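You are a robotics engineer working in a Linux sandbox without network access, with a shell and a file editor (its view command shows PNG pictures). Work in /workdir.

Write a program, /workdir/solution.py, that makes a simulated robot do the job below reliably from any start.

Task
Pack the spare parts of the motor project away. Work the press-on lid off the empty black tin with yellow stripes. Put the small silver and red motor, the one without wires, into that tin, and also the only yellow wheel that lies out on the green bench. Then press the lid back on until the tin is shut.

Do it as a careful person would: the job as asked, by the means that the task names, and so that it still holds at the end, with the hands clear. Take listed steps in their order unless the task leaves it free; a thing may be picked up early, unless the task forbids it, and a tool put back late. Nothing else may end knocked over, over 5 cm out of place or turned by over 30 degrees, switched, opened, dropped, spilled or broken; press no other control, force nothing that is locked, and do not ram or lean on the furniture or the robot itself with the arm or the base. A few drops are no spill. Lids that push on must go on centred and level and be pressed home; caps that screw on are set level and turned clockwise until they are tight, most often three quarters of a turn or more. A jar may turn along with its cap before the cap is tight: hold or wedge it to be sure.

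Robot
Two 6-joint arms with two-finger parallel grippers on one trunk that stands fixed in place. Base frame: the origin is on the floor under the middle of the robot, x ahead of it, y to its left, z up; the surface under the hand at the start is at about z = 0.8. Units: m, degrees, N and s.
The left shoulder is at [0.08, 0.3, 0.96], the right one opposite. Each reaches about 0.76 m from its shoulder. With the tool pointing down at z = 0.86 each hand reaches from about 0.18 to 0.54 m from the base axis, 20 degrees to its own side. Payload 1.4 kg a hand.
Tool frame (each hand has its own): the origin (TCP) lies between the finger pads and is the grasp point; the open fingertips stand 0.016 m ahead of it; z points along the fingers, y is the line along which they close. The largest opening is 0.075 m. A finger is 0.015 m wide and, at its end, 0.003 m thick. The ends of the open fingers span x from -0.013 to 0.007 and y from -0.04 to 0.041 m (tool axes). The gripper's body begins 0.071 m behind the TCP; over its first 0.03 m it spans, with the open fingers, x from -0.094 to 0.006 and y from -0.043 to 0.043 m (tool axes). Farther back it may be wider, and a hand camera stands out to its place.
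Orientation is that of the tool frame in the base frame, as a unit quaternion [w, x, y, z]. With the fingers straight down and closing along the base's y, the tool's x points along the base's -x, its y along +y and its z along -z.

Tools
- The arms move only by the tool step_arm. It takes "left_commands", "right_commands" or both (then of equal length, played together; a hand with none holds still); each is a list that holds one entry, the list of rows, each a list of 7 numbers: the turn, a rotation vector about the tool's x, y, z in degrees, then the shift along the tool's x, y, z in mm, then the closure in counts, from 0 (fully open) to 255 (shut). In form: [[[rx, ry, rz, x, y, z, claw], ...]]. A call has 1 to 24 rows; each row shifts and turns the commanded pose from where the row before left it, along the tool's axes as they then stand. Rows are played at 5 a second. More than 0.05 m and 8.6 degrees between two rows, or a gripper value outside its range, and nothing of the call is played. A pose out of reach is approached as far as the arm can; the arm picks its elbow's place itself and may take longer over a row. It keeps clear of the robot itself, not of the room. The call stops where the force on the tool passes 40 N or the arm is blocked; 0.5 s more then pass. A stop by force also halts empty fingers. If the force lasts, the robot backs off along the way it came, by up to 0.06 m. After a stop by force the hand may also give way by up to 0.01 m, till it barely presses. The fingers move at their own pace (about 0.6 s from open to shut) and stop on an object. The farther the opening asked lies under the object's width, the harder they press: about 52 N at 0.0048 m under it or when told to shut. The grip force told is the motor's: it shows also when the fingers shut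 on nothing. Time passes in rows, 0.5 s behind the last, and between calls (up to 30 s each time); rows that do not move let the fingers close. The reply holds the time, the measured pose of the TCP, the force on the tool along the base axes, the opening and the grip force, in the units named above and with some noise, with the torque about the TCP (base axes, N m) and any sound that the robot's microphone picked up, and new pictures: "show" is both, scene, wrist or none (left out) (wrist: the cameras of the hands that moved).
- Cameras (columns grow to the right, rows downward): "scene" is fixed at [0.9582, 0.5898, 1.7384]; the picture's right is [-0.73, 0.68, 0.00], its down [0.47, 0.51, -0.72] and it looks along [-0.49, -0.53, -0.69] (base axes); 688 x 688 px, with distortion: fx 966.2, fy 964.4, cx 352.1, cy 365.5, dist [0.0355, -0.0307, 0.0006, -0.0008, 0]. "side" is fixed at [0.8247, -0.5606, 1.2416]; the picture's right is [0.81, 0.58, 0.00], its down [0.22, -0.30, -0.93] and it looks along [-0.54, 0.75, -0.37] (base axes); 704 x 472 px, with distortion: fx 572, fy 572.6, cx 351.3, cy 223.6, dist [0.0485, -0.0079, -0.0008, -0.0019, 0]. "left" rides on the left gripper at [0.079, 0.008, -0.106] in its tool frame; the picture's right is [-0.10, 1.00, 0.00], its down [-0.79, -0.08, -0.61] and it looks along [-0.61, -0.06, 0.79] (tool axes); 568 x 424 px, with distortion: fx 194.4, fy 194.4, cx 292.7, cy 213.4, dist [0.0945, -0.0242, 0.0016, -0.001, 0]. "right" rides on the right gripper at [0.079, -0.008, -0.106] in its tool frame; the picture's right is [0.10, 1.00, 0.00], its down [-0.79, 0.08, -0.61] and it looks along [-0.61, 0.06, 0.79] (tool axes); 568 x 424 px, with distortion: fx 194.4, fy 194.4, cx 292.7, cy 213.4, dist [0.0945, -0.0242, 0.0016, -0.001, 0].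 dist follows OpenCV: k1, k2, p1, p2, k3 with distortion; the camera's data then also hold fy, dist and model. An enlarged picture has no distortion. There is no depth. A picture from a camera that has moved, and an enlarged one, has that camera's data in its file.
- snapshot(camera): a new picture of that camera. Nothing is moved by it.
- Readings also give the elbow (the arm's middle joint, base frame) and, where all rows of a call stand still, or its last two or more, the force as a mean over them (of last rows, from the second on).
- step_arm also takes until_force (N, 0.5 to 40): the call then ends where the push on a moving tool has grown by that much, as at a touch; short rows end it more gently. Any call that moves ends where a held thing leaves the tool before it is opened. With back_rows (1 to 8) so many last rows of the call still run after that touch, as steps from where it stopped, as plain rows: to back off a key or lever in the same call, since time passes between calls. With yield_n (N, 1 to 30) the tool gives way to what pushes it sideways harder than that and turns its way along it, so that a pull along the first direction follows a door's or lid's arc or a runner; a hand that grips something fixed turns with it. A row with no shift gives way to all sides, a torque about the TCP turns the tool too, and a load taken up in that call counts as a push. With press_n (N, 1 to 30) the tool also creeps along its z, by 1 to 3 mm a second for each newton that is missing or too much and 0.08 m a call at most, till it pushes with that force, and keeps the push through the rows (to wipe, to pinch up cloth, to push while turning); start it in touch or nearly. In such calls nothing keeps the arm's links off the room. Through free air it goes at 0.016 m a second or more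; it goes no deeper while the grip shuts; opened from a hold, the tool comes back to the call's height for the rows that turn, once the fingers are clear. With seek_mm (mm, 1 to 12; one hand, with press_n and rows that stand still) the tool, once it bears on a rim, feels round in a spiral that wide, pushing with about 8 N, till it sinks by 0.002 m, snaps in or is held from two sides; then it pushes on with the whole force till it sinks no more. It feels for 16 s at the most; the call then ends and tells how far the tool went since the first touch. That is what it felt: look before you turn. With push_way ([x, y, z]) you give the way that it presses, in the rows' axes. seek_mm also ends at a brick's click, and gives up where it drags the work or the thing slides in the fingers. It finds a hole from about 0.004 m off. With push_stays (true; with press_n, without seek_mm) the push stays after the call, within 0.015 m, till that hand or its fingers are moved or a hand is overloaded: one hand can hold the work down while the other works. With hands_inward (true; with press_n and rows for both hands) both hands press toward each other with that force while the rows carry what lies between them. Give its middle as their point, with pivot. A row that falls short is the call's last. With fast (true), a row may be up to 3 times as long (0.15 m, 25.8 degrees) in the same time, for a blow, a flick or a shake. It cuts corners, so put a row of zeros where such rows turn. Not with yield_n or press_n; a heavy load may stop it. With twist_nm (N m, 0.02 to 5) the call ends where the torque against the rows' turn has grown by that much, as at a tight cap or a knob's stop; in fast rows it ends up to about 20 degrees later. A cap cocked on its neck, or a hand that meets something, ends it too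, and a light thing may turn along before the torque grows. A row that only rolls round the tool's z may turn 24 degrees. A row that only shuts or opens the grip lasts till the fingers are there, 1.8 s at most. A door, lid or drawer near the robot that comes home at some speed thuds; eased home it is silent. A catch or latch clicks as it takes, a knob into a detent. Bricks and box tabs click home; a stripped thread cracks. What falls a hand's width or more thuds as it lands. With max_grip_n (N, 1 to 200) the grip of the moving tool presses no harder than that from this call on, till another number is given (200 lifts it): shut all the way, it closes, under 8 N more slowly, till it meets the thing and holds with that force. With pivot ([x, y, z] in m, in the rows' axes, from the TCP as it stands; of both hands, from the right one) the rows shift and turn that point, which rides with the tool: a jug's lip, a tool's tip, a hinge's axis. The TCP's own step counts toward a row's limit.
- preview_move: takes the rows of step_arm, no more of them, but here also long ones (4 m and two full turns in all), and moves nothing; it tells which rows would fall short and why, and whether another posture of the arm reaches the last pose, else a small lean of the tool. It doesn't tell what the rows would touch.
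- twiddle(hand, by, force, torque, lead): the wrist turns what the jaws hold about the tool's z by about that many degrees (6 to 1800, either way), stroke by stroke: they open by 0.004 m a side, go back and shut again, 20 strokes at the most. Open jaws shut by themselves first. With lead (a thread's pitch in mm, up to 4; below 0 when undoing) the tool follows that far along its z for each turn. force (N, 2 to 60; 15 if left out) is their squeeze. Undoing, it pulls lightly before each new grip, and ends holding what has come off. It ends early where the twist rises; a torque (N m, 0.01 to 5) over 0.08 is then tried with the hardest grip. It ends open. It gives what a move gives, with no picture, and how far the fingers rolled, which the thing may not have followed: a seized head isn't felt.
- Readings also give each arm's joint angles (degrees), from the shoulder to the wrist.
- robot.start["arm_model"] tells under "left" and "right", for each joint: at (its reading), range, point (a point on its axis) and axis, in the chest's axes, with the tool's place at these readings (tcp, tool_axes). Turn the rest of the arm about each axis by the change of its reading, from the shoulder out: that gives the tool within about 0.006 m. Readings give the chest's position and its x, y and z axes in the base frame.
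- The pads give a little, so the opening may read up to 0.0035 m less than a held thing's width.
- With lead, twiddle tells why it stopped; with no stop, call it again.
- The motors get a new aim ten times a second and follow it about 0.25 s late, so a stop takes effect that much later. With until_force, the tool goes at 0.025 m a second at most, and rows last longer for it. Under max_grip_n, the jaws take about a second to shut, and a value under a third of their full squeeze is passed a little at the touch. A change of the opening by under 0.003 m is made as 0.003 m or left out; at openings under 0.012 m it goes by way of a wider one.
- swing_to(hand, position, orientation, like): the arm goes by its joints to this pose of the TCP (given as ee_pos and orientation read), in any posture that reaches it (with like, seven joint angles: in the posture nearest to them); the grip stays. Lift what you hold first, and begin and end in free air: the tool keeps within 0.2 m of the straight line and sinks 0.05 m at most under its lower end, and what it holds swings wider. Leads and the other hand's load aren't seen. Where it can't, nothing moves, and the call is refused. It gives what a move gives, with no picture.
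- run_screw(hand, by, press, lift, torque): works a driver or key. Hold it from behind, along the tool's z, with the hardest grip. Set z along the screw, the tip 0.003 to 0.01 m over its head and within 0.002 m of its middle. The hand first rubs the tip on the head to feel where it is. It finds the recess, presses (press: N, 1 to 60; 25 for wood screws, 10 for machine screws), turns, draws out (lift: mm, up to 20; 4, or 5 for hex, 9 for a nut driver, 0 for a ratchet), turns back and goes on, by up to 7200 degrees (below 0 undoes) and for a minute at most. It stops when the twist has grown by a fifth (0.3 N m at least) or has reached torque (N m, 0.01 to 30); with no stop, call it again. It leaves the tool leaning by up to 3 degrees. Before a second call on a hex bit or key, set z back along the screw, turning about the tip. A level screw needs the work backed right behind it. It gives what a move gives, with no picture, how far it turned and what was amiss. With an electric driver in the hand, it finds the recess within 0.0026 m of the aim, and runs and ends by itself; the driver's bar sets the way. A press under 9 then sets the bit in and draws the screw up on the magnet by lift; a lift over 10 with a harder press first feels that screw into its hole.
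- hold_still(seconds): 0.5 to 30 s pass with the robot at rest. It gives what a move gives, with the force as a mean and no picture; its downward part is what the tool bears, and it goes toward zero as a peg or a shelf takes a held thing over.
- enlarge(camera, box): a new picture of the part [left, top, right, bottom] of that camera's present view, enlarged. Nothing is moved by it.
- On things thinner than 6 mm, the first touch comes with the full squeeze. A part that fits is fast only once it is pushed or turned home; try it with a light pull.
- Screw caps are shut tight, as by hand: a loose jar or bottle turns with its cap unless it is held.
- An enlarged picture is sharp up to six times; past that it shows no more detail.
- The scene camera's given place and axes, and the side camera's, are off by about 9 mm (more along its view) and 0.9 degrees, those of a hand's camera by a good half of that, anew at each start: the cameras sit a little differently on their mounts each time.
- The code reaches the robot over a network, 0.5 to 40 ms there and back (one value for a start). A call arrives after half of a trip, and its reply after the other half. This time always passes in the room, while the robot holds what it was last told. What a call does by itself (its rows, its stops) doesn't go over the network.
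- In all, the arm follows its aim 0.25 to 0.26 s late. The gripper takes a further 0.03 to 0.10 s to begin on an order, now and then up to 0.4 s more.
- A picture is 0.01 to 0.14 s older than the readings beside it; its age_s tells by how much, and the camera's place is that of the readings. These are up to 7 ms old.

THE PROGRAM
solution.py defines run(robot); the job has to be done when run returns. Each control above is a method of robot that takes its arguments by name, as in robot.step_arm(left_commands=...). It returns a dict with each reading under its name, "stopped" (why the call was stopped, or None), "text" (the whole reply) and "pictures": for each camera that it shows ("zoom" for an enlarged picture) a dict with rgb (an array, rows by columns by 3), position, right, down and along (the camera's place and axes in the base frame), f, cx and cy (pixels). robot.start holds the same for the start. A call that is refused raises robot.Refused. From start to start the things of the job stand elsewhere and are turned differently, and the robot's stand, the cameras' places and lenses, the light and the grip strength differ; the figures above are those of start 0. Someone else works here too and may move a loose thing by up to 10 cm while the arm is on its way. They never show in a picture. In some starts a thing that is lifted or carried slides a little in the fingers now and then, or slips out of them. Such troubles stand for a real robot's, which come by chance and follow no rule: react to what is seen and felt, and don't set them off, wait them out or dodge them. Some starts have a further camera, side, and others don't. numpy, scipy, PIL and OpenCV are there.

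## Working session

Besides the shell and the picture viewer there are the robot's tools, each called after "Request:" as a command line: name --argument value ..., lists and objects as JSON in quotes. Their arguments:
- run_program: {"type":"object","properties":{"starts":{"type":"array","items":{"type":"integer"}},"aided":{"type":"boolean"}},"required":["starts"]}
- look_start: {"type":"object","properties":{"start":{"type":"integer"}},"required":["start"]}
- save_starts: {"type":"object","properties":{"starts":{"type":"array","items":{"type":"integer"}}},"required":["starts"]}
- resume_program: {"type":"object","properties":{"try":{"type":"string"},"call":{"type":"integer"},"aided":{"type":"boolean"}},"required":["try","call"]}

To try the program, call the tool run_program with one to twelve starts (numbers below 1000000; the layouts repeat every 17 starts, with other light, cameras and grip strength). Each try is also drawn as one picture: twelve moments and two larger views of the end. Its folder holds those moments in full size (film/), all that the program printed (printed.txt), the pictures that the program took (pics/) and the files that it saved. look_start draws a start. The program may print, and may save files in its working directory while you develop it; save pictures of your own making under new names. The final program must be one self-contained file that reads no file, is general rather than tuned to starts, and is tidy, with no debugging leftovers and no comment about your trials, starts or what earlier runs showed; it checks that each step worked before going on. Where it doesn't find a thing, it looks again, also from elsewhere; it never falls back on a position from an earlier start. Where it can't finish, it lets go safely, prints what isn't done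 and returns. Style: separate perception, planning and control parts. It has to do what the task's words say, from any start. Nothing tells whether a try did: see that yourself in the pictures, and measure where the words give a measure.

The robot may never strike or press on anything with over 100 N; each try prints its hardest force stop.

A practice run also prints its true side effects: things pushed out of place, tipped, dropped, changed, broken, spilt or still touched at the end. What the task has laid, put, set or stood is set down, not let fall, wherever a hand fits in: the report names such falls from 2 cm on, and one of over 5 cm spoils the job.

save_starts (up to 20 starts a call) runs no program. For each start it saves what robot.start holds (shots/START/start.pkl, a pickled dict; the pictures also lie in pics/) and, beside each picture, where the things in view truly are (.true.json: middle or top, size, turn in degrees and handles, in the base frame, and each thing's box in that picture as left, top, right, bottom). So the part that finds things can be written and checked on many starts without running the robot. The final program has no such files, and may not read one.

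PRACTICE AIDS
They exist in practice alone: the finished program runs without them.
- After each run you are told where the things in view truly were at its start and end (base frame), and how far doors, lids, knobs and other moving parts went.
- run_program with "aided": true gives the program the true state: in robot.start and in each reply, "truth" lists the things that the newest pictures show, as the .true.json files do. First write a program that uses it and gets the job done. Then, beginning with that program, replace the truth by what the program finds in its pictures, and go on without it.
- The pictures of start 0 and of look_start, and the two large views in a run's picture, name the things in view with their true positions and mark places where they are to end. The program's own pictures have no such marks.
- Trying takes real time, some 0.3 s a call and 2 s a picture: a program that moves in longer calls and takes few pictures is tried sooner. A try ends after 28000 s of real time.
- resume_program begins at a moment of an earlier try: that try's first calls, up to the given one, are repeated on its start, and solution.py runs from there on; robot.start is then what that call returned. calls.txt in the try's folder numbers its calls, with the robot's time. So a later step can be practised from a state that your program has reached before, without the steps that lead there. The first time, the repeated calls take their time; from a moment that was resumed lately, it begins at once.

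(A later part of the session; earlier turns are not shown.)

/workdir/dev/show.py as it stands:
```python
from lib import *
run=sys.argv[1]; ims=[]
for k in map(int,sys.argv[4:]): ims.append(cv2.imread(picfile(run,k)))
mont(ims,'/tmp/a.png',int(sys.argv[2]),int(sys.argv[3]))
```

Request:
run_program --starts '[4,0,5,9]' --aided true

```text
start 4: the program ran to its end; ended at 1416 s after 1509 calls; force stops 0; side effects: none; picture: runs/034_start4/film.png
truly, at the start (base frame, m): empty wax polish tin middle [0.389, 0.058, 0.835], turned 91.0 degrees; spare motor middle [0.415, -0.152, 0.808], turned -90.0 degrees; push-on toy wheel middle [0.403, 0.174, 0.803], turned -45.0 degrees; red spare motor shaft middle [0.415, -0.171, 0.807], turned to 0.0 degrees (shut 0.0, open 360.0); white motor lead middle [0.564, -0.252, 0.809]; lolly stick middle [0.503, 0.425, 0.801], turned -92.0 degrees; blue motor lead middle [0.583, -0.256, 0.809]; wood offcut middle [0.53, -0.44, 0.805], turned -75.0 degrees; wired motor middle [0.575, -0.223, 0.808], turned 90.0 degrees; lolly stick middle [0.525, 0.44, 0.801], turned -87.0 degrees; hot glue stick middle [0.579, 0.381, 0.803], turned -171.0 degrees; hot glue stick middle [0.596, 0.365, 0.803], turned 177.0 degrees; sawn pine block middle [0.6, -0.385, 0.81], turned 5.0 degrees; lid middle [0.389, 0.058, 0.873], turned 91.0 degrees; hot glue stick middle [0.617, 0.37, 0.803], turned 4.0 degrees; wood offcut middle [0.515, -0.53, 0.805], turned -35.0 degrees
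truly, at the end (base frame, m): empty wax polish tin middle [0.401, 0.025, 0.835], turned 106.0 degrees; spare motor middle [0.415, -0.152, 0.808], turned -90.0 degrees; push-on toy wheel middle [0.403, 0.174, 0.803], turned -45.0 degrees; lid middle [0.424, 0.014, 0.873], turned 9.0 degrees; toy phone bottle middle [0.568, -0.003, 0.81], turned 87.0 degrees; stalked bottle cap middle [0.571, -0.064, 0.81], turned 89.0 degrees; red spare motor shaft middle [0.415, -0.171, 0.807], turned to 0.0 degrees (shut 0.0, open 360.0); ringed propeller middle [0.569, -0.083, 0.816], turned -90.0 degrees; wood offcut middle [0.53, -0.44, 0.805], turned -75.0 degrees; notched wooden stick middle [0.648, -0.001, 0.809], turned -90.0 degrees; wood offcut middle [0.515, -0.53, 0.805], turned -35.0 degrees; white motor lead middle [0.564, -0.252, 0.809]; sawn pine block middle [0.6, -0.385, 0.81], turned 5.0 degrees; blue motor lead middle [0.583, -0.256, 0.809]; wired motor middle [0.575, -0.223, 0.808], turned 90.0 degrees; red push-in terminal middle [0.657, -0.309, 0.809], turned to 0.0 degrees (shut 0.0, open 90.0)
truly, parts that move: red spare motor shaft turns from 0 (shut) to 360 (open) degrees: 0 at the start, 0 to 0 on the way, 0 at the end; red push-in terminal turns from 0 (shut) to 90 (open) degrees: 0 at the start, 0 to 0 on the way, 0 at the end; black push-in terminal turns from 0 (shut) to 90 (open) degrees: 0 at the start, 0 to 0 on the way, 0 at the end; battery box switch slides from 0 (shut) to 8 (open) mm: -0 at the start, -0 to -0 on the way, -0 at the end; pinwheel pin turns from 0 (shut) to 360 (open) degrees: 0 at the start, 0 to 0 on the way, 0 at the end; wired motor shaft turns from 0 (shut) to 360 (open) degrees: 0 at the start, 0 to 0 on the way, 0 at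 the end
 h 70.2 err [ 0.2  0.1 -0. ] [0.  0.  0.1]
X tilt 32 ahead 1.0 x 0.8 eff 69.6 ph 142 45 w 70.5 push 70.5 dz -12.5 full 70.5 BODY
[1483]     see tin #271 [404.6  38.4 794.5] lean 0.1 rim 88 band 100 foot 93 flank 78 dot 100
[1483]   line_up tin h 70.7 err [ 0.6  0.2 -0.1] [ 0.1 -0.2 -0.2]
X tilt 32 ahead 1.0 x 0.4 eff 70.5 ph 146 49 w 70.5 push 70.5 dz -8.0 full 70.2 BODY
[1490]     see tin #272 [403.9  38.7 794.4] lean 0.1 rim 90 band 97 foot 93 flank 68 dot 100
[1490]   line_up tin h 70.9 err [-0.4 -0.   0.3] [ 0.3 -0.3 -0.1]
X tilt 32 ahead 1.0 x 1.4 eff 70.0 ph 146 49 w 70.5 push 70.5 dz -8.4 full 70.2 BODY
[1506]     see tin #273 [403.1  37.4 794.7] lean 0.0 rim 79 band 97 foot 95 flank 62 dot 100
[1506]   line_up tin h 71.0 err [ 0.9 -1.2  0.6] [-0.1 -0.5  0. ]
X tilt 32 ahead 1.0 x 0.1 eff 71.0 ph 146 50 w 63.3 OVER
calls 1509 t 1416.2 looks 255 place: n 168 iters 2.6 unsettled 4
....................................................................................................................................................................................................................................................................................................................................................................................................................................................................................................................................................................................................................................................................................................................................................................................................................................................................................................................................................................................................................................................................................................................................................................................................................................................................................................................................................................................................................................................................................................................................................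............................................................................................................

start 0: the program crashed; ended at 220 s after 263 calls; force stops 0; side effects: tin wax/cap is still touched; picture: runs/034_start0/film.png
truly, at the start (base frame, m): empty wax polish tin middle [0.455, 0.015, 0.835], turned -75.0 degrees; spare motor middle [0.515, -0.152, 0.808], turned -90.0 degrees; push-on toy wheel middle [0.524, 0.12, 0.803], turned -104.0 degrees; lolly stick middle [0.603, 0.425, 0.801], turned -92.0 degrees; white motor lead middle [0.664, -0.252, 0.809]; wood offcut middle [0.63, -0.44, 0.805], turned -75.0 degrees; lolly stick middle [0.625, 0.44, 0.801], turned -87.0 degrees; lid middle [0.455, 0.015, 0.873], turned -75.0 degrees; wired motor middle [0.675, -0.223, 0.808], turned 90.0 degrees; blue motor lead middle [0.683, -0.256, 0.809]; hot glue stick middle [0.679, 0.381, 0.803], turned -171.0 degrees; hot glue stick middle [0.696, 0.365, 0.803], turned 177.0 degrees; sawn pine block middle [0.7, -0.385, 0.81], turned 5.0 degrees; wood offcut middle [0.615, -0.53, 0.805], turned -35.0 degrees; hot glue stick middle [0.717, 0.37, 0.803], turned 4.0 degrees; ringed propeller middle [0.669, -0.083, 0.816], turned -90.0 degrees
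truly, at the end (base frame, m): empty wax polish tin middle [0.456, 0.012, 0.835], turned -81.0 degrees; spare motor middle [0.515, -0.152, 0.808], turned -90.0 degrees; push-on toy wheel middle [0.524, 0.12, 0.803], turned -104.0 degrees; lid middle [0.452, 0.018, 0.907], turned -100.0 degrees; toy phone bottle middle [0.668, -0.003, 0.81], turned 87.0 degrees; stalked bottle cap middle [0.671, -0.064, 0.81], turned 89.0 degrees; ringed propeller middle [0.669, -0.083, 0.816], turned -90.0 degrees; pinwheel pin middle [0.669, -0.083, 0.816], turned to 0.0 degrees (shut 0.0, open 360.0); notched wooden stick middle [0.748, -0.001, 0.809], turned -90.0 degrees; wired motor shaft middle [0.675, -0.204, 0.807], turned to 0.0 degrees (shut 0.0, open 360.0); wood offcut middle [0.63, -0.44, 0.805], turned -75.0 degrees; wired motor middle [0.675, -0.223, 0.808], turned 90.0 degrees; white motor lead middle [0.664, -0.252, 0.809]; wood offcut middle [0.615, -0.53, 0.805], turned -35.0 degrees; blue motor lead middle [0.683, -0.256, 0.809]; sawn pine block middle [0.7, -0.385, 0.81], turned 5.0 degrees
truly, parts that move: black push-in terminal turns from 0 (shut) to 90 (open) degrees: 0 at the start, 0 to 0 on the way, 0 at the end; red push-in terminal turns from 0 (shut) to 90 (open) degrees: 0 at the start, 0 to 0 on the way, 0 at the end; red spare motor shaft turns from 0 (shut) to 360 (open) degrees: 0 at the start, 0 to 0 on the way, 0 at the end; pinwheel pin turns from 0 (shut) to 360 (open) degrees: 0 at the start, 0 to 0 on the way, 0 at the end; wired motor shaft turns from 0 (shut) to 360 (open) degrees: 0 at the start, 0 to 0 on the way, 0 at the end
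2]
[214]     see tin #37 [455.3  20.2 802.5] lean 0.1 rim 99 band 100 foot 80 flank 80 dot 100
[214]   line_up tin h 74.3 err [-2.2 -0.8 -3.2] [-0.1  1.   0. ]
[228]     see tin #38 [455.6  18.6 803.3] lean 0.1 rim 96 band 100 foot 85 flank 71 lid 100 dot 100
[228]   line_up tin h 66.6 err [ 4.1 -0.9  4.5] [-0.1 -0.2  0. ]
[242]     see tin #39 [453.5  19.9 801.5] lean 0.2 rim 99 band 100 foot 87 flank 80 dot 100
[242]   line_up tin h 81.1 err [ -6.3   0.2 -10. ] [ 0.2  2.2 -0.1]
[247]     see tin #40 None None None
X tilt 8 ahead 3.5 x 9.8 eff 79.7 ph 311 291 w 70.2 push 70.2 dz -10.5 full 69.1 end 69.1 FULL OFF
[249]     see tin #41 None None None
[251]     see tin #43 None None None
[252]     see tin #44 None None None
SETBACK the tin is not where it was
[257]     see tin #46 [460.5  23.4 823. ] lean 0.8 rim 69 band 100 foot 98 flank 80 mouth 64
[257] engage tin left Stance(yaw=-30, tilt=20, ahead=0.0, merit=np.float64(44.60607636852571)) [0.46 0.02 0.8 ]
[260]     see tin #47 None None None
[262]     see tin #49 None None None
[263]     see tin #50 None None None
Traceback (most recent call last):
  File "solution.py", line 1526, in run
    print(s,res,'OFF'); arm.rise(); job.look(arm,TIN); st2=job.seat_lid(arm); job.press_lid(arm,st2); print('RECLOSED',arm.sounds)
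                                    ~~~~~~~~^^^^^^^^^
  File "solution.py", line 1074, in look
    raise Setback(f"the {kind.name} is not where it was")
<run_path>.Setback: the tin is not where it was

During handling of the above exception, another exception occurred:

Traceback (most recent call last):
  File "solution.py", line 1536, in run
    print('SETBACK',e); job.recover(); job.known.pop(TIN,None); job.engage_tin([arm])
                                                                ~~~~~~~~~~~~~~^^^^^^^
  File "solution.py", line 1223, in engage_tin
    return self.engage(TIN, lambda tin: self.best_stance(arms, "tin", tin, TIN_TOP, GRIPS[LID].tilts))
           ~~~~~~~~~~~^^^^^^^^^^^^^^^^^^^^^^^^^^^^^^^^^^^^^^^^^^^^^^^^^^^^^^^^^^^^^^^^^^^^^^^^^^^^^^^^
  File "solution.py", line 1109, in engage
    seen = self.look(arm, kind)
  File "solution.py", line 1074, in look
    raise Setback(f"the {kind.name} is not where it was")
<run_path>.Setback: the tin is not where it was

start 5: the program ran to its end; ended at 1317 s after 1438 calls; force stops 0; side effects: none; picture: runs/034_start5/film.png
truly, at the start (base frame, m): empty wax polish tin middle [0.412, 0.15, 0.835], turned 4.0 degrees; spare motor middle [0.415, -0.102, 0.808], turned -90.0 degrees; push-on toy wheel middle [0.448, 0.243, 0.803], turned -22.0 degrees; lid middle [0.412, 0.15, 0.873], turned 4.0 degrees; wood offcut middle [0.53, -0.39, 0.805], turned -75.0 degrees; sawn pine block middle [0.6, -0.335, 0.81], turned 5.0 degrees; lolly stick middle [0.503, 0.475, 0.801], turned -92.0 degrees; wood offcut middle [0.515, -0.48, 0.805], turned -35.0 degrees; wired motor middle [0.575, -0.173, 0.808], turned 90.0 degrees; hot glue stick middle [0.579, 0.431, 0.803], turned -171.0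 degrees; lolly stick middle [0.525, 0.49, 0.801], turned -87.0 degrees; hot glue stick middle [0.596, 0.415, 0.803], turned 177.0 degrees; hot glue stick middle [0.617, 0.42, 0.803], turned 4.0 degrees; red push-in terminal middle [0.657, -0.259, 0.809], turned to 0.0 degrees (shut 0.0, open 90.0); black push-in terminal middle [0.657, -0.241, 0.809], turned to 0.0 degrees (shut 0.0, open 90.0); battery box switch middle [0.676, -0.25, 0.83], slid to -0.0 (shut 0.0, open 0.008)
truly, at the end (base frame, m): empty wax polish tin middle [0.424, 0.122, 0.835], turned -31.0 degrees; spare motor middle [0.415, -0.102, 0.808], turned -90.0 degrees; push-on toy wheel middle [0.448, 0.243, 0.803], turned -22.0 degrees; lid middle [0.492, 0.144, 0.802], turned -28.0 degrees; toy phone bottle middle [0.568, 0.047, 0.81], turned 87.0 degrees; stalked bottle cap middle [0.571, -0.014, 0.81], turned 89.0 degrees; ringed propeller middle [0.569, -0.033, 0.816], turned -90.0 degrees; pinwheel pin middle [0.569, -0.033, 0.816], turned to 0.0 degrees (shut 0.0, open 360.0); wood offcut middle [0.53, -0.39, 0.805], turned -75.0 degrees; wood offcut middle [0.515, -0.48, 0.805], turned -35.0 degrees; notched wooden stick middle [0.648, 0.049, 0.809], turned -90.0 degrees; sawn pine block middle [0.6, -0.335, 0.81], turned 5.0 degrees; sanding block middle [0.56, -0.58, 0.815], turned -10.0 degrees; wired motor middle [0.575, -0.173, 0.808], turned 90.0 degrees; wood offcut middle [0.625, -0.47, 0.804], turned 5.0 degrees; hot glue stick middle [0.596, 0.415, 0.803], turned 177.0 degrees
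truly, parts that move: red push-in terminal turns from 0 (shut) to 90 (open) degrees: 0 at the start, 0 to 0 on the way, 0 at the end; black push-in terminal turns from 0 (shut) to 90 (open) degrees: 0 at the start, 0 to 0 on the way, 0 at the end; battery box switch slides from 0 (shut) to 8 (open) mm: -0 at the start, -0 to -0 on the way, -0 at the end; red spare motor shaft turns from 0 (shut) to 360 (open) degrees: 0 at the start, 0 to 0 on the way, 0 at the end; pinwheel pin turns from 0 (shut) to 360 (open) degrees: 0 at the start, 0 to 0 on the way, 0 at the end; wired motor shaft turns from 0 (shut) to 360 (open) degrees: 0 at the start, 0 to 0 on the way, 0 at the end
 tilt 20 ahead -1.5 x -0.8 eff 69.2 ph 350 352 w 70.6 push 70.6 dz -8.4 full 70.3 BODY
[1404]     see tin #218 [422.9 122.7 800.6] lean 0.0 rim 70 band 100 foot 88 flank 48 mouth 100
[1404]   line_up tin h 68.4 err [-0.1 -0.3  0.1] [ 0.1 -0.1  0. ]
X tilt 20 ahead -1.5 x -1.4 eff 69.0 ph 348 352 w 70.6 push 70.6 dz -4.7 full 70.1 BODY
[1421]     see tin #219 [422.7 121.8 800.7] lean 0.0 rim 73 band 100 foot 86 flank 44 mouth 100
[1421]   line_up tin h 68.8 err [-0.3 -1.   0.2] [-0.2 -0.4  0.3]
X tilt 20 ahead -1.5 x -1.2 eff 69.3 ph 348 352 w 70.6 push 70.6 dz -2.6 full 70.1 BODY
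[1432]     see tin #220 [422.7 121.8 800.9] lean 0.1 rim 71 band 100 foot 93 flank 48 mouth 100
[1432]   line_up tin h 69.7 err [ 0.1 -0.6 -0.1] [0.  0.  0.1]
X tilt 20 ahead -1.5 x -1.6 eff 70.2 ph 348 352 w 70.6 push 70.6 dz -5.7 full 70.1 BODY
calls 1438 t 1316.8 looks 201 place: n 155 iters 3.4 unsettled 9
................................................................................................................................................................................................................................................................................................................................................................................................................................................................................................................................................................................................................................................................................................................................................................................................................................................................................................................................................................................................................................................................................................................................................................................................................................................................................................................................................................................................................................................................................................................................................................................................................................................................

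start 9: the program ran to its end; ended at 1082 s after 1222 calls; force stops 0; side effects: none; picture: runs/034_start9/film.png
truly, at the start (base frame, m): empty wax polish tin middle [0.366, 0.089, 0.835], turned -28.0 degrees; spare motor middle [0.465, -0.102, 0.808], turned -90.0 degrees; push-on toy wheel middle [0.395, 0.314, 0.803], turned 13.0 degrees; lid middle [0.366, 0.089, 0.873], turned -28.0 degrees; white motor lead middle [0.614, -0.202, 0.809]; lolly stick middle [0.553, 0.475, 0.801], turned -92.0 degrees; blue motor lead middle [0.633, -0.206, 0.809]; sawn pine block middle [0.65, -0.335, 0.81], turned 5.0 degrees; wired motor middle [0.625, -0.173, 0.808], turned 90.0 degrees; lolly stick middle [0.575, 0.49, 0.801], turned -87.0 degrees; hot glue stick middle [0.629, 0.431, 0.803], turned -171.0 degrees; hot glue stick middle [0.646, 0.415, 0.803], turned 177.0 degrees; hot glue stick middle [0.667, 0.42, 0.803], turned 4.0 degrees; red push-in terminal middle [0.707, -0.259, 0.809], turned to 0.0 degrees (shut 0.0, open 90.0); black push-in terminal middle [0.707, -0.241, 0.809], turned to 0.0 degrees (shut 0.0, open 90.0); wood offcut middle [0.675, -0.47, 0.804], turned 5.0 degrees
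truly, at the end (base frame, m): empty wax polish tin middle [0.427, 0.066, 0.835], turned -25.0 degrees; spare motor middle [0.465, -0.102, 0.808], turned -90.0 degrees; push-on toy wheel middle [0.395, 0.314, 0.803], turned 13.0 degrees; lid middle [0.44, 0.021, 0.834], turned 23.0 degrees; toy phone bottle middle [0.618, 0.047, 0.81], turned 87.0 degrees; stalked bottle cap middle [0.621, -0.014, 0.81], turned 89.0 degrees; ringed propeller middle [0.619, -0.033, 0.816], turned -90.0 degrees; wood offcut middle [0.58, -0.39, 0.805], turned -75.0 degrees; wood offcut middle [0.565, -0.48, 0.805], turned -35.0 degrees; notched wooden stick middle [0.698, 0.049, 0.809], turned -90.0 degrees; wired motor middle [0.625, -0.173, 0.808], turned 90.0 degrees; white motor lead middle [0.614, -0.202, 0.809]; sawn pine block middle [0.65, -0.335, 0.81], turned 5.0 degrees; sanding block middle [0.61, -0.58, 0.815], turned -10.0 degrees; wood offcut middle [0.675, -0.47, 0.804], turned 5.0 degrees; red push-in terminal middle [0.707, -0.259, 0.809], turned to 0.0 degrees (shut 0.0, open 90.0)
truly, parts that move: red push-in terminal turns from 0 (shut) to 90 (open) degrees: 0 at the start, 0 to 0 on the way, 0 at the end; black push-in terminal turns from 0 (shut) to 90 (open) degrees: 0 at the start, 0 to 0 on the way, 0 at the end; battery box switch slides from 0 (shut) to 8 (open) mm: -0 at the start, -0 to -0 on the way, -0 at the end; red spare motor shaft turns from 0 (shut) to 360 (open) degrees: 0 at the start, 0 to 0 on the way, 0 at the end; wired motor shaft turns from 0 (shut) to 360 (open) degrees: 0 at the start, 0 to 0 on the way, 0 at the end; pinwheel pin turns from 0 (shut) to 360 (open) degrees: 0 at the start, 0 to 0 on the way, 0 at the end
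 rim 87 band 94 foot 93 flank 36 mouth 100
[1199]   line_up tin h 72.1 err [-0.5 -1.1  0.4] [ 0.  -0.6  0. ]
X tilt 32 ahead 1.0 x 1.5 eff 71.2 ph 6 55 w 70.4 push 70.7 dz -11.9 full 70.4 BODY
[1209]     see tin #221 [422.4  70.7 795.6] lean 0.0 rim 87 band 97 foot 91 flank 34 mouth 100
[1209]   line_up tin h 73.2 err [-0.3  0.2 -0.2] [ 0.1 -0.5  0. ]
SETBACK the left arm was stopped: stopped in row 3 (left hand): the held thing left the tool; the commanded pose is now the measured one
[1218]     see tin #223 None None None
[1220]     see tin #225 [419.4  60.7 801.7] lean 0.2 rim 94 band 97 foot 43 flank 66 mouth 100
[1220] engage tin left Stance(yaw=-30, tilt=20, ahead=0.0, merit=np.float64(45.99387444183475)) [0.42 0.06 0.8 ]
[1222]     see tin #226 [422.6  73.2 799.7] lean 0.8 rim 87 band 100 foot 74 flank 69 mouth 100
calls 1222 t 1082.2 looks 189 place: n 140 iters 3.1 unsettled 4
.............................................................................................................................................................................................................................................................................................................................................................................................................................................................................................................................................................................................................................................................................................................................................................................................................................................................................................................................................................................................................................................................................................................................................................................................................................................................................................................................................................................................................................................................................................................................................................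...................................................................................................
```

```bash
cd /workdir; for s in 4 0 5 9; do echo "== $s"; grep "^X\|SETBACK\|RECLOSED\|before press" runs/034_start$s/printed.txt | sed 's/^\[[0-9]*\] *//; s/^X tilt //; s/ahead //; s/ push//; s/ full//; s/ end//; s/ eff//; s/SETBACK.*: the held thing left.*/SETBACK left/' | awk '/^before/{printf "   %s ", $0; next} {print}' | cut -c1-110 | head -42; done
```

```text
== 4
20 3.5 x 4.5 70.4 ph 128 128 w 69.0 69.0 dz -1.4 68.4 68.4 FULL OFF
   before press [ 0.24 -0.2   1.52] RECLOSED snap
20 1.0 x 0.8 70.8 ph 122 116 w 69.3 69.6 dz -1.8 68.4 68.4 B5 OFF
   before press [ 0.17 -0.18  1.77] RECLOSED snap
20 -1.5 x -1.0 70.0 ph 115 113 w 69.9 70.2 dz -1.1 69.3 69.3 B5 OFF
   before press [0.2  0.2  1.65] RECLOSED snap
8 -1.5 x -1.5 70.7 ph 113 91 w 70.2 70.2 dz -2.8 69.6 69.6 FULL OFF
   before press [0.04 0.02 1.94] RECLOSED snap
20 1.0 x 0.9 70.8 ph 129 88 w 69.0 69.6 dz -1.3 68.4 68.4 B5 OFF
   before press [ 0.09 -0.06  1.7 ] RECLOSED snap
20 -1.5 x -1.3 70.6 ph 121 85 w 69.3 69.3 dz -1.4 68.7 68.7 FULL OFF
   before press [ 0.45 -0.35  1.33] RECLOSED snap
20 -1.5 x -2.1 70.3 ph 118 78 w 69.6 69.6 dz -1.2 68.7 68.4 NONE
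8 -1.5 x -1.1 70.9 ph 110 71 w 70.2 70.2 dz -2.3 69.6 69.3 B5 OFF
   before press [-0.26  0.05  1.68] RECLOSED snap
SETBACK left
32 1.0 x 1.5 70.2 ph 123 70 w 70.5 70.5 dz -9.9 70.5 BODY
32 1.0 x 0.7 70.9 ph 123 71 w 70.5 70.5 dz -8.3 70.2 BODY
32 1.0 x 0.3 71.1 ph 124 71 w 69.0 69.0 dz -1.9 68.7 68.7 NONE
SETBACK left
SETBACK left
8 1.0 x 0.8 70.7 ph 126 73 w 69.3 69.3 dz -2.5 68.4 68.4 FULL OFF
   before press [-0.07 -0.05  1.85] RECLOSED snap
20 3.5 x 3.1 69.9 ph 134 74 w 69.3 69.3 dz -0.8 68.7 68.4 F0 OFF
   before press [0.11 0.22 1.63] RECLOSED snap
8 3.5 x 4.5 70.5 ph 123 60 w 69.3 69.3 dz -1.6 68.7 68.7 B10 OFF
   before press [0.3  0.42 1.65] RECLOSED snap
32 3.5 x 3.5 71.0 ph 128 46 w 69.0 69.0 dz -1.4 68.4 68.4 B10 OFF
   before press [ 0.52 -0.32  1.16] RECLOSED snap
8 3.5 x 3.2 69.7 ph 147 50 w 70.5 70.8 dz -10.4 70.5 BODY
8 3.5 x 3.8 70.4 ph 147 50 w 70.2 70.2 dz -1.2 69.3 69.3 FULL OFF
   before press [-1.38  1.3   1.58] RECLOSED snap
20 3.5 x 3.1 69.7 ph 149 51 w 69.9 69.9 dz -0.5 68.4 68.4 FULL OFF
   before press [ 3.13 -1.35 -0.  ] RECLOSED 
   before press [ 3.14 -3.08  0.01] RECLOSED AGAIN 
   before press [ 4.03 -3.66  0.  ] RECLOSED AGAIN 
   before press [ 5.1  -4.56 -0.1 ] RECLOSED AGAIN 
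32 3.5 x 4.3 70.9 ph 131 35 w 62.1 OVER
32 3.5 x 3.6 70.6 ph 131 41 w 62.1 OVER
SETBACK left
8 1.0 x 0.8 71.1 ph 146 57 w 63.0 OVER
8 1.0 x 2.5 68.9 ph 146 57 w 70.5 70.8 dz -11.9 70.5 BODY
== 0
20 1.0 x 1.2 70.7 ph 307 307 w 69.5 69.5 dz -2.0 68.8 68.8 FULL OFF
   before press [ 0.22 -0.5   0.69] RECLOSED snap
32 1.0 x 2.1 70.3 ph 305 285 w 70.6 70.6 dz -12.3 70.6 BODY
32 1.0 x 1.5 70.3 ph 303 282 w 70.6 70.6 dz -10.5 70.2 BODY
32 1.0 x 0.7 71.7 ph 302 281 w 70.6 70.6 dz -11.5 70.6 BODY
32 1.0 x 1.7 71.0 ph 301 281 w 70.6 70.6 dz -9.2 70.2 BODY
8 3.5 x 9.8 79.7 ph 311 291 w 70.2 70.2 dz -10.5 69.1 69.1 FULL OFF
SETBACK the tin is not where it was
    print(s,res,'OFF'); arm.rise(); job.look(arm,TIN); st2=job.seat_lid(arm); job.press_lid(arm,st2); print('R
    print('SETBACK',e); job.recover(); job.known.pop(TIN,None); job.engage_tin([arm])
== 5
32 3.5 x 3.8 70.9 ph 34 34 w 69.1 69.1 dz -1.6 68.4 68.4 FULL OFF
   before press [ 0.23 -0.09  1.11] RECLOSED snap
20 -1.5 x -1.7 70.2 ph 16 28 w 69.8 70.3 dz -1.7 68.9 68.4 NONE
8 3.5 x 4.0 70.8 ph 34 46 w 70.1 70.1 dz -2.4 69.4 69.4 B5 OFF
   before press [-0.01 -0.54 -0.45] RECLOSED snap
20 1.0 x 1.2 70.6 ph 17 39 w 69.1 69.6 dz -2.1 68.6 68.6 FULL OFF
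   before press [ 0.85 -0.41  0.91] RECLOSED snap
SETBACK left
32 -1.5 x -1.7 69.7 ph 13 24 w 70.6 70.6 dz -10.0 70.3 BODY
32 -1.5 x -2.9 71.1 ph 11 21 w 70.6 70.6 dz -8.0 70.1 BODY
32 -1.5 x -1.8 71.7 ph 10 21 w 70.6 70.6 dz -9.4 70.3 BODY
32 -1.5 x -1.2 71.1 ph 10 21 w 70.6 70.6 dz -7.8 70.1 BODY
8 1.0 x 1.4 70.0 ph 10 20 w 70.3 70.3 dz -1.0 69.4 69.4 FULL OFF
   before press [ 2.96 -0.35 -2.1 ] RECLOSED 
   before press [ 6.11 -0.92 -1.17] RECLOSED AGAIN 
   before press [ 6.04 -0.99 -1.24] RECLOSED AGAIN 
   before press [ 6.22 -1.06 -1.29] RECLOSED AGAIN 
8 1.0 x 1.3 70.6 ph 14 15 w 69.1 69.1 dz -2.0 68.4 68.4 NONE
20 3.5 x 3.0 70.4 ph 22 19 w 63.1 OVER
20 3.5 x 3.8 69.1 ph 22 24 w 63.1 OVER
SETBACK left
SETBACK left
SETBACK left
SETBACK left
8 -1.5 x -2.7 70.6 ph 20 24 w 63.1 OVER
8 -1.5 x -0.8 69.8 ph 20 25 w 63.4 OVER
8 -1.5 x -2.1 68.3 ph 20 22 w 71.5 71.8 dz -6.1 71.3 BODY
8 -1.5 x -0.5 69.4 ph 17 19 w 70.6 70.6 dz -4.6 70.1 BODY
8 1.0 x 0.4 69.7 ph 358 1 w 63.6 OVER
SETBACK left
8 3.5 x 3.7 68.8 ph 356 356 w 63.1 OVER
8 3.5 x 3.0 67.8 ph 356 357 w 70.6 70.6 dz -3.4 70.1 BODY
8 3.5 x 3.4 68.4 ph 347 348 w 62.6 OVER
8 3.5 x 5.9 66.8 ph 352 352 w 62.4 OVER
8 3.5 x 2.4 66.5 ph 355 346 w 71.8 71.8 dz -5.7 71.3 BODY
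8 3.5 x 2.8 67.4 ph 355 346 w 70.6 70.6 dz -5.6 70.3 BODY
8 3.5 x 3.1 68.0 ph 348 347 w 70.6 70.6 dz -5.2 70.1 BODY
8 3.5 x 3.4 68.7 ph 348 347 w 70.6 70.6 dz -4.3 70.1 BODY
32 3.5 x 3.4 72.9 ph 344 343 w 62.9 OVER
32 3.5 x 2.8 71.8 ph 344 343 w 63.1 OVER
SETBACK left
32 3.5 x 4.2 70.3 ph 359 0 w 63.6 OVER
== 9
20 3.5 x 3.9 70.6 ph 18 18 w 70.4 70.7 dz -2.6 68.5 68.5 FULL OFF
   before press [ 0.61 -0.81  0.9 ] RECLOSED snap
SETBACK left
8 3.5 x 3.6 71.0 ph 2 353 w 62.0 OVER
8 3.5 x 4.1 69.7 ph 2 353 w 62.9 OVER
8 3.5 x 4.4 69.3 ph 2 345 w 62.9 OVER
8 3.5 x 3.5 68.4 ph 2 345 w 70.4 70.7 dz -8.7 70.4 BODY
SETBACK left
8 -1.5 x -1.1 68.3 ph 6 349 w 70.4 70.7 dz -6.8 70.4 BODY
8 -1.5 x -2.7 69.3 ph 7 350 w 63.5 OVER
8 -1.5 x -1.5 68.6 ph 7 350 w 70.4 70.4 dz -4.3 70.1 BODY
8 -1.5 x -1.1 68.7 ph 7 350 w 70.4 70.7 dz -6.5 70.4 BODY
SETBACK left
32 -1.5 x -1.5 71.0 ph 1 344 w 63.5 OVER
32 -1.5 x -2.1 69.4 ph 354 337 w 63.2 OVER
32 -1.5 x -1.6 68.5 ph 355 337 w 61.4 OVER
SETBACK left
20 -1.5 x -1.4 70.3 ph 354 335 w 62.9 OVER
SETBACK left
8 3.5 x 3.8 69.2 ph 0 342 w 62.9 OVER
8 3.5 x 3.8 68.2 ph 0 343 w 62.9 OVER
8 3.5 x 3.3 67.5 ph 0 344 w 70.4 70.7 dz -5.2 70.4 BODY
8 3.5 x 2.3 68.6 ph 8 64 w 63.5 OVER
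32 3.5 x 2.9 68.7 ph 348 44 w 70.4 70.7 dz -11.4 70.4 BODY
32 3.5 x 2.9 69.2 ph 345 45 w 70.4 70.4 dz -8.3 70.1 BODY
32 3.5 x 2.8 68.9 ph 345 45 w 70.4 70.4 dz -3.7 70.1 BODY
32 3.5 x 3.0 69.5 ph 345 45 w 70.4 70.4 dz -8.0 70.1 BODY
20 1.0 x 0.8 69.8 ph 347 47 w 70.4 70.7 dz -7.5 70.1 BODY
20 1.0 x 0.8 69.8 ph 346 47 w 70.4 70.4 dz -5.8 70.1 BODY
20 1.0 x 0.5 70.3 ph 345 47 w 70.4 70.4 dz -6.8 70.1 BODY
SETBACK left
8 -1.5 x -1.1 67.5 ph 359 61 w 70.4 70.7 dz -10.0 70.4 BODY
8 -1.5 x -0.8 67.8 ph 8 63 w 70.4 70.7 dz -5.9 70.4 BODY
8 -1.5 x -1.4 67.9 ph 8 63 w 70.7 70.7 dz -7.3 70.4 BODY
8 -1.5 x -2.3 69.3 ph 7 63 w 62.9 OVER
8 1.0 x 1.0 68.9 ph 5 61 w 70.4 70.7 dz -6.4 70.4 BODY
8 1.0 x 0.7 68.4 ph 8 61 w 70.4 70.4 dz -4.6 70.1 BODY
8 1.0 x 1.0 69.0 ph 8 61 w 70.4 70.4 dz -4.7 70.1 BODY
8 1.0 x 1.6 69.5 ph 8 61 w 70.4 70.4 dz -6.5 70.1 BODY
8 3.5 x 3.4 70.8 ph 3 56 w 62.9 OVER
8 3.5 x 3.1 69.9 ph 3 56 w 62.9 OVER
8 3.5 x 2.8 68.9 ph 3 56 w 62.3 OVER
```

```bash
cd /workdir; grep -n "SETBACK" runs/034_start9/printed.txt | head -2; awk 'NR>=38 && NR<=62' runs/034_start9/printed.txt | cut -c1-170; echo ======; n=$(grep -n "before press \[ 3.13" runs/034_start4/printed.txt | cut -d: -f1); sed -n "$((n-20)),$((n+2))p" runs/034_start4/printed.txt | cut -c1-170;  echo ======; n=$(grep -n "before press \[ 2.96" runs/034_start5/printed.txt | cut -d: -f1); sed -n "$((n-20)),$((n+2))p" runs/034_start5/printed.txt | cut -c1-170
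```

```text
42:SETBACK the left arm was stopped: stopped in row 2 (left hand): the held thing left the tool; the commanded pose is now the measured one
73:SETBACK the left arm was stopped: stopped in row 4 (left hand): the held thing left the tool; the commanded pose is now the measured one
[79]     see tin #26 [363.5  97.2 798.7] lean 0.6 rim 90 band 100 foot 79 flank 35 lid 100 dot 100
[79]   line_up tin h 85.5 err [-0.   0.6 -1.5] [-0.7 -0.1 -0. ]
[87]     see tin #27 [364.3  97.8 798.5] lean 0.1 rim 80 band 100 foot 83 flank 28 lid 100 dot 100
[87]   line_up tin h 70.1 err [ 1.  -0.7 -0.4] [-0.1 -0.3  0.1]
SETBACK the left arm was stopped: stopped in row 2 (left hand): the held thing left the tool; the commanded pose is now the measured one
[98]     see tin #29 None None None
[100]     see tin #31 [361.   84.1 802.1] lean 0.3 rim 37 band 100 foot 96 flank 62 dot 100
[100] engage tin left Stance(yaw=-40, tilt=20, ahead=0.0, merit=np.float64(45.99136667977727)) [0.36 0.08 0.8 ]
[102]     see tin #32 [365.   95.8 800.3] lean 2.9 rim 53 band 100 foot 11 flank 40 mouth 53
[106]     see tin #33 [360.9 103.3 800.9] lean 3.0 rim 62 band 100 foot 63 flank 64 mouth 57
[106]   line_up tin h 82.6 err [3.  0.7 1.4] [0.8 2.7 0.2]
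[110]     see tin #34 [363.2  98.2 801.6] lean 0.4 rim 63 band 100 foot 45 flank 70 mouth 57
[110]   line_up tin h 83.0 err [ 0.5 -1.3  1. ] [ 0.4 -0.1 -0.4]
[114]     see tin #35 [363.2  98.  801.4] lean 0.2 rim 61 band 100 foot 85 flank 81 mouth 59
[114]   line_up tin h 71.5 err [-0.1  0.9 -0.4] [ 0.2 -0.  -0.3]
X tilt 8 ahead 3.5 x 3.6 eff 71.0 ph 2 353 w 62.0 OVER
[118]     see tin #36 [363.   97.9 801.5] lean 0.1 rim 61 band 100 foot 68 flank 71 mouth 61
[118]   line_up tin h 70.3 err [-0.6 -0.  -0. ] [-0.1  0.2 -0.3]
X tilt 8 ahead 3.5 x 4.1 eff 69.7 ph 2 353 w 62.9 OVER
[125]     see tin #37 [363.3  98.7 801.1] lean 0.1 rim 63 band 100 foot 62 flank 71 mouth 63
[125]   line_up tin h 69.9 err [-0.9  0.7 -0.4] [ 0.2 -0.1 -0.4]
X tilt 8 ahead 3.5 x 4.4 eff 69.3 ph 2 345 w 62.9 OVER
[132]     see tin #38 [363.7  98.8 801.1] lean 0.1 rim 61 band 100 foot 72 flank 74 mouth 63
[132]   line_up tin h 68.9 err [ 0.  -0.2 -0.2] [ 0.1 -0.3 -0.3]
X tilt 8 ahead 3.5 x 3.5 eff 68.4 ph 2 345 w 70.4 push 70.7 dz -8.7 full 70.4 BODY
======
[950]     see tin #183 [403.3  54.6 798.7] lean 0.0 rim 86 band 100 foot 95 flank 26 lid 67 dot 100
[950]   line_up tin h 70.9 err [ 0.4 -0.6 -0. ] [-0.   0.   0.4]
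[955]     see tin #184 None None None
X tilt 20 ahead 3.5 x 3.1 eff 69.7 ph 149 51 w 69.9 push 69.9 dz -0.5 full 68.4 end 68.4 FULL OFF
[957]     see tin #185 [404.1  53.9 799.9] lean 0.1 rim 99 band 100 foot 83 flank 40 mouth 100
[958]     see lid #186 [399.9  55.4 913.1] lean 1.7 loose_dot 70 loose_top 61 loose_foot 97
[958]   lid in hand [ 1.06 -1.06 13.64] 1.6949381591307375
[958] engage tin left Stance(yaw=-40, tilt=20, ahead=0.0, merit=np.float64(45.990934906827995)) [0.4  0.05 0.8 ]
[961]     see tin #187 [404.7  54.7 799.4] lean 0.1 rim 96 band 100 foot 88 flank 38 mouth 100
[962]     see lid #188 [401.3  54.2 914.2] lean 1.1 loose_dot 72 loose_top 63 loose_foot 97
[962]   lid in hand [ 1.51 -1.1  14.17] 1.1275553462118906
[964]     see tin #189 [404.4  55.1 798.9] lean 0.1 rim 99 band 100 foot 90 flank 36 mouth 88
[964]   line_up tin h 102.1 err [-1.6  1.2 -2.2] [0.  0.3 0.5]
[968]     see tin #190 [404.7  55.4 798.4] lean 0.1 rim 100 band 100 foot 95 flank 39 mouth 71
[968]   line_up tin h 82.7 err [-0.5  1.  -0.9] [0.1 0.3 0.3]
[969]     see lid #191 [405.1  53.7 881.6] lean 0.7 loose_dot 68 loose_top 74 loose_foot 95
[969]   lid in hand [ 0.83 -0.97 15.09] 0.6877143521537228
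[989]     touch z [ 1.   0.6 -2.1 -3.4 -3.6 -3.9] xy [ 0.  -1.3] [ 3.1 -3.3] eased [ 2.2 -2.7 -3.3]
[989]   seated [ 2.19 -2.72 71.67] 0.0684
[992]     see tin #192 [402.9  54.5 799.3] lean 0.2 rim 97 band 100 foot 90 flank 36 dot 100
[992]   before press [ 3.13 -1.35 -0.  ]
[1003]     touch z [-0.  -3.1 -6.3 -6.5 -6.7 -6.8] xy [ 0.  -0.7] [-0.1 -0.5] eased [ 0.5 -0.2 -6.3]
[1004]   press 12 
======
[346]     see tin #67 [412.  148.5 801.3] lean 0.1 rim 95 band 100 foot 80 flank 69 lid 0 dot 98
[346]   line_up tin h 70.2 err [-0.4 -1.1  0.5] [-0.1 -0.   0.1]
[351]     see tin #68 None None None
X tilt 8 ahead 1.0 x 1.4 eff 70.0 ph 10 20 w 70.3 push 70.3 dz -1.0 full 69.4 end 69.4 FULL OFF
[353]     see tin #69 [412.2 149.5 803.7] lean 0.2 rim 88 band 100 foot 88 flank 72 mouth 100
[354]     see lid #70 [408.8 149.6 914.7] lean 0.8 loose_dot 100 loose_top 74 loose_foot 26
[354]   lid in hand [ 1.34 -0.44 14.24] 0.8071929993407007
[354] engage tin left Stance(yaw=-20, tilt=20, ahead=0.0, merit=np.float64(45.995364499875635)) [0.41 0.15 0.8 ]
[356]     see tin #71 [411.1 148.7 802.6] lean 0.4 rim 94 band 100 foot 86 flank 55 mouth 100
[357]     see lid #72 [410.2 150.  917. ] lean 13.0 loose_dot 100 loose_top 82 loose_foot 34
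[357]   lid in hand [ 1.58 -0.51 13.73] 12.955555063612856
[359]     see tin #73 [411.9 151.5 803.1] lean 0.6 rim 90 band 100 foot 93 flank 31 mouth 78
[359]   line_up tin h 99.1 err [ 0.7  1.3 -0.1] [0.  0.7 0.3]
[362]     see tin #74 [415.6 149.3 803.4] lean 2.7 rim 94 band 100 foot 62 flank 25 mouth 62
[362]   line_up tin h 81.4 err [-1.1  0.8 -0.5] [-0.7 -2.5  0.2]
[363]     see lid #75 [412.4 150.3 886.8] lean 3.3 loose_dot 100 loose_top 88 loose_foot 6
[363]   lid in hand [ 1.56 -0.8  13.89] 3.30633533934567
[378]     touch z [ 1.1  0.  -2.5 -3.8 -5.4 -5.8 -6.2] xy [1.7 0.2] [ 3.  -1.6] eased [ 3.1 -0.7 -5.1]
[378]   seated [ 3.12 -0.64 69.92] 0.0696
[381]     see tin #76 [411.8 152.6 802.2] lean 0.8 rim 72 band 100 foot 35 flank 50 dot 100
[381]   before press [ 2.96 -0.35 -2.1 ]
[391]     touch z [-0.8 -1.6 -5.  -6.7 -6.8 -6.9] xy [-0.7  0.3] [ 3.9 -1.2] eased [ 3.9 -1.4 -6.4]
[392]   press 12 
```

```bash
cd /workdir; sed -n 12,38p runs/034_start9/printed.txt | cut -c1-150; sed -n 88,93p runs/034_start9/calls.txt | cut -c1-200; cd dev; python3 show.py 034_start9 3 420 25 27 32
```

```text
[26]   line_up tin h 82.9 err [1.1 1.3 1.1] [-0.4  0.1 -0. ]
[28]     see tin #16 [363.2  97.6 798.4] lean 0.0 rim 86 band 100 foot 86 flank 54 lid 100 dot 100
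[28]   line_up tin h 72.0 err [-0.4 -0.1 -0.4] [ 0.   0.1 -0.1]
[33]     see tin #17 None None None
X tilt 20 ahead 3.5 x 3.9 eff 70.6 ph 18 18 w 70.4 push 70.7 dz -2.6 full 68.5 end 68.5 FULL OFF
[35]     see tin #18 [364.2  98.3 800.2] lean 0.1 rim 96 band 100 foot 74 flank 64 mouth 100
[36]     see lid #19 [361.7 100.9 913.7] lean 0.8 loose_dot 100 loose_top 92 loose_foot 65
[36]   lid in hand [-2.95  1.44 15.71] 0.7794425832472199
[36] engage tin left Stance(yaw=-30, tilt=20, ahead=0.0, merit=np.float64(45.99412992818018)) [0.36 0.1  0.8 ]
[38]     see tin #20 [363.2  97.6 799.5] lean 0.7 rim 96 band 100 foot 74 flank 68 mouth 100
[39]     see lid #21 [367.3  97.8 914.9] lean 2.5 loose_dot 100 loose_top 88 loose_foot 76
[39]   lid in hand [-2.9   0.92 16.15] 2.4784850175253283
[41]     see tin #22 [363.4  96.7 799.3] lean 0.3 rim 97 band 100 foot 79 flank 70 mouth 100
[41]   line_up tin h 101.3 err [-1.1 -0.6 -1.1] [ 0.7  0.  -0. ]
[44]     see tin #23 [363.   96.4 799.3] lean 0.2 rim 86 band 100 foot 74 flank 70 mouth 56
[44]   line_up tin h 82.0 err [-0.5  0.3  0.2] [ 0.2 -0.3  0.4]
[45]     see lid #24 [363.3  95.8 882. ] lean 0.3 loose_dot 100 loose_top 100 loose_foot 11
[45]   lid in hand [-3.13  0.9  16.32] 0.3005309804143113
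[59]     touch z [ 0.4 -0.  -2.9 -3.6 -3.7] xy [-0.  -0.3] [ 1.3 -0.3] eased [ 1.4  0.1 -3.1]
[59]   seated [ 1.36  0.07 71.94] 0.0685
[62]     see tin #25 [363.5  97.  799.4] lean 0.1 rim 97 band 100 foot 79 flank 72 dot 100
[62]   before press [ 0.61 -0.81  0.9 ]
[71]     touch z [-0.1 -3.5 -3.9 -4.4 -4.7] xy [ 0.3 -0.4] [ 0.4 -0.4] eased [ 0.3 -0.6 -4. ]
[72]   press 12 
[73]   press 18 snap
RECLOSED snap
[79]     see tin #26 [363.5  97.2 798.7] lean 0.6 rim 90 band 100 foot 79 flank 35 lid 100 dot 100
88 80.3 s step_arm
89 81.9 s step_arm
90 83.0 s step_arm
91 84.4 s step_arm
92 85.7 s step_arm
93 87.0 s step_arm
```

View /tmp/a.png

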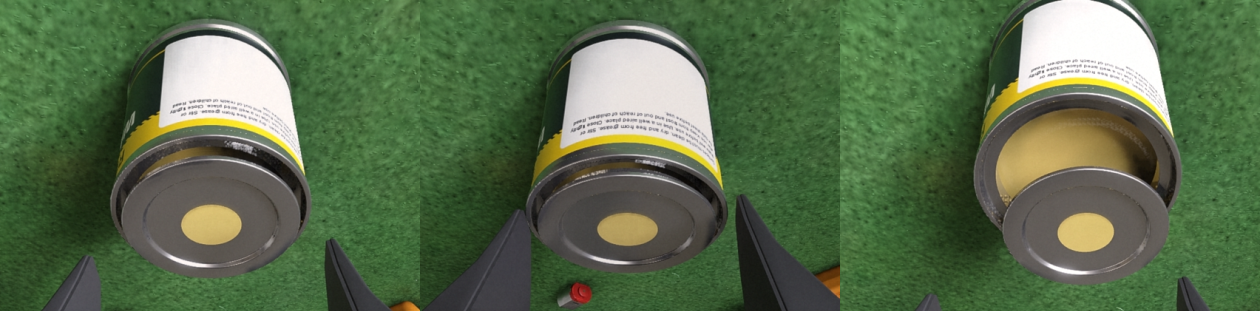

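```bash
cd /workdir; n=$(grep -n "x 9.8" runs/034_start0/printed.txt | cut -d: -f1); sed -n "$((n-18)),$((n))p" runs/034_start0/printed.txt | cut -c1-150; cd dev; python3 show.py 034_start0 3 420 36 38 41
```

```text
[139]   line_up tin h 72.1 err [ 0.3  0.7 -0.2] [ 0.1 -0.1  0. ]
X tilt 32 ahead 1.0 x 0.7 eff 71.7 ph 302 281 w 70.6 push 70.6 dz -11.5 full 70.6 BODY
[155]     see tin #33 [454.6  21.  795.9] lean 0.0 rim 86 band 97 foot 98 flank 80 lid 66 dot 100
[155]   line_up tin h 72.1 err [-0.7  0.6  0.3] [-0.   0.  -0.2]
X tilt 32 ahead 1.0 x 1.7 eff 71.0 ph 301 281 w 70.6 push 70.6 dz -9.2 full 70.2 BODY
[172]     see tin #34 [455.7  19.2 803.7] lean 0.1 rim 98 band 100 foot 85 flank 72 dot 100
[172]   line_up tin h 76.8 err [ 2.2 -0.5  7.2] [-0.   0.4  0. ]
[186]     see tin #35 [454.7  19.4 802.9] lean 0.1 rim 99 band 100 foot 85 flank 72 dot 100
[186]   line_up tin h 81.7 err [ 0.1 -0.   2.3] [ 0.1  1.1 -0.2]
[200]     see tin #36 [456.9  19.3 803.9] lean 0.1 rim 97 band 100 foot 85 flank 71 lid 100 dot 100
[200]   line_up tin h 62.9 err [ 8.2 -0.4  8.2] [-0.  -1.5 -0.2]
[214]     see tin #37 [455.3  20.2 802.5] lean 0.1 rim 99 band 100 foot 80 flank 80 dot 100
[214]   line_up tin h 74.3 err [-2.2 -0.8 -3.2] [-0.1  1.   0. ]
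[228]     see tin #38 [455.6  18.6 803.3] lean 0.1 rim 96 band 100 foot 85 flank 71 lid 100 dot 100
[228]   line_up tin h 66.6 err [ 4.1 -0.9  4.5] [-0.1 -0.2  0. ]
[242]     see tin #39 [453.5  19.9 801.5] lean 0.2 rim 99 band 100 foot 87 flank 80 dot 100
[242]   line_up tin h 81.1 err [ -6.3   0.2 -10. ] [ 0.2  2.2 -0.1]
[247]     see tin #40 None None None
X tilt 8 ahead 3.5 x 9.8 eff 79.7 ph 311 291 w 70.2 push 70.2 dz -10.5 full 69.1 end 69.1 FULL OFF
```

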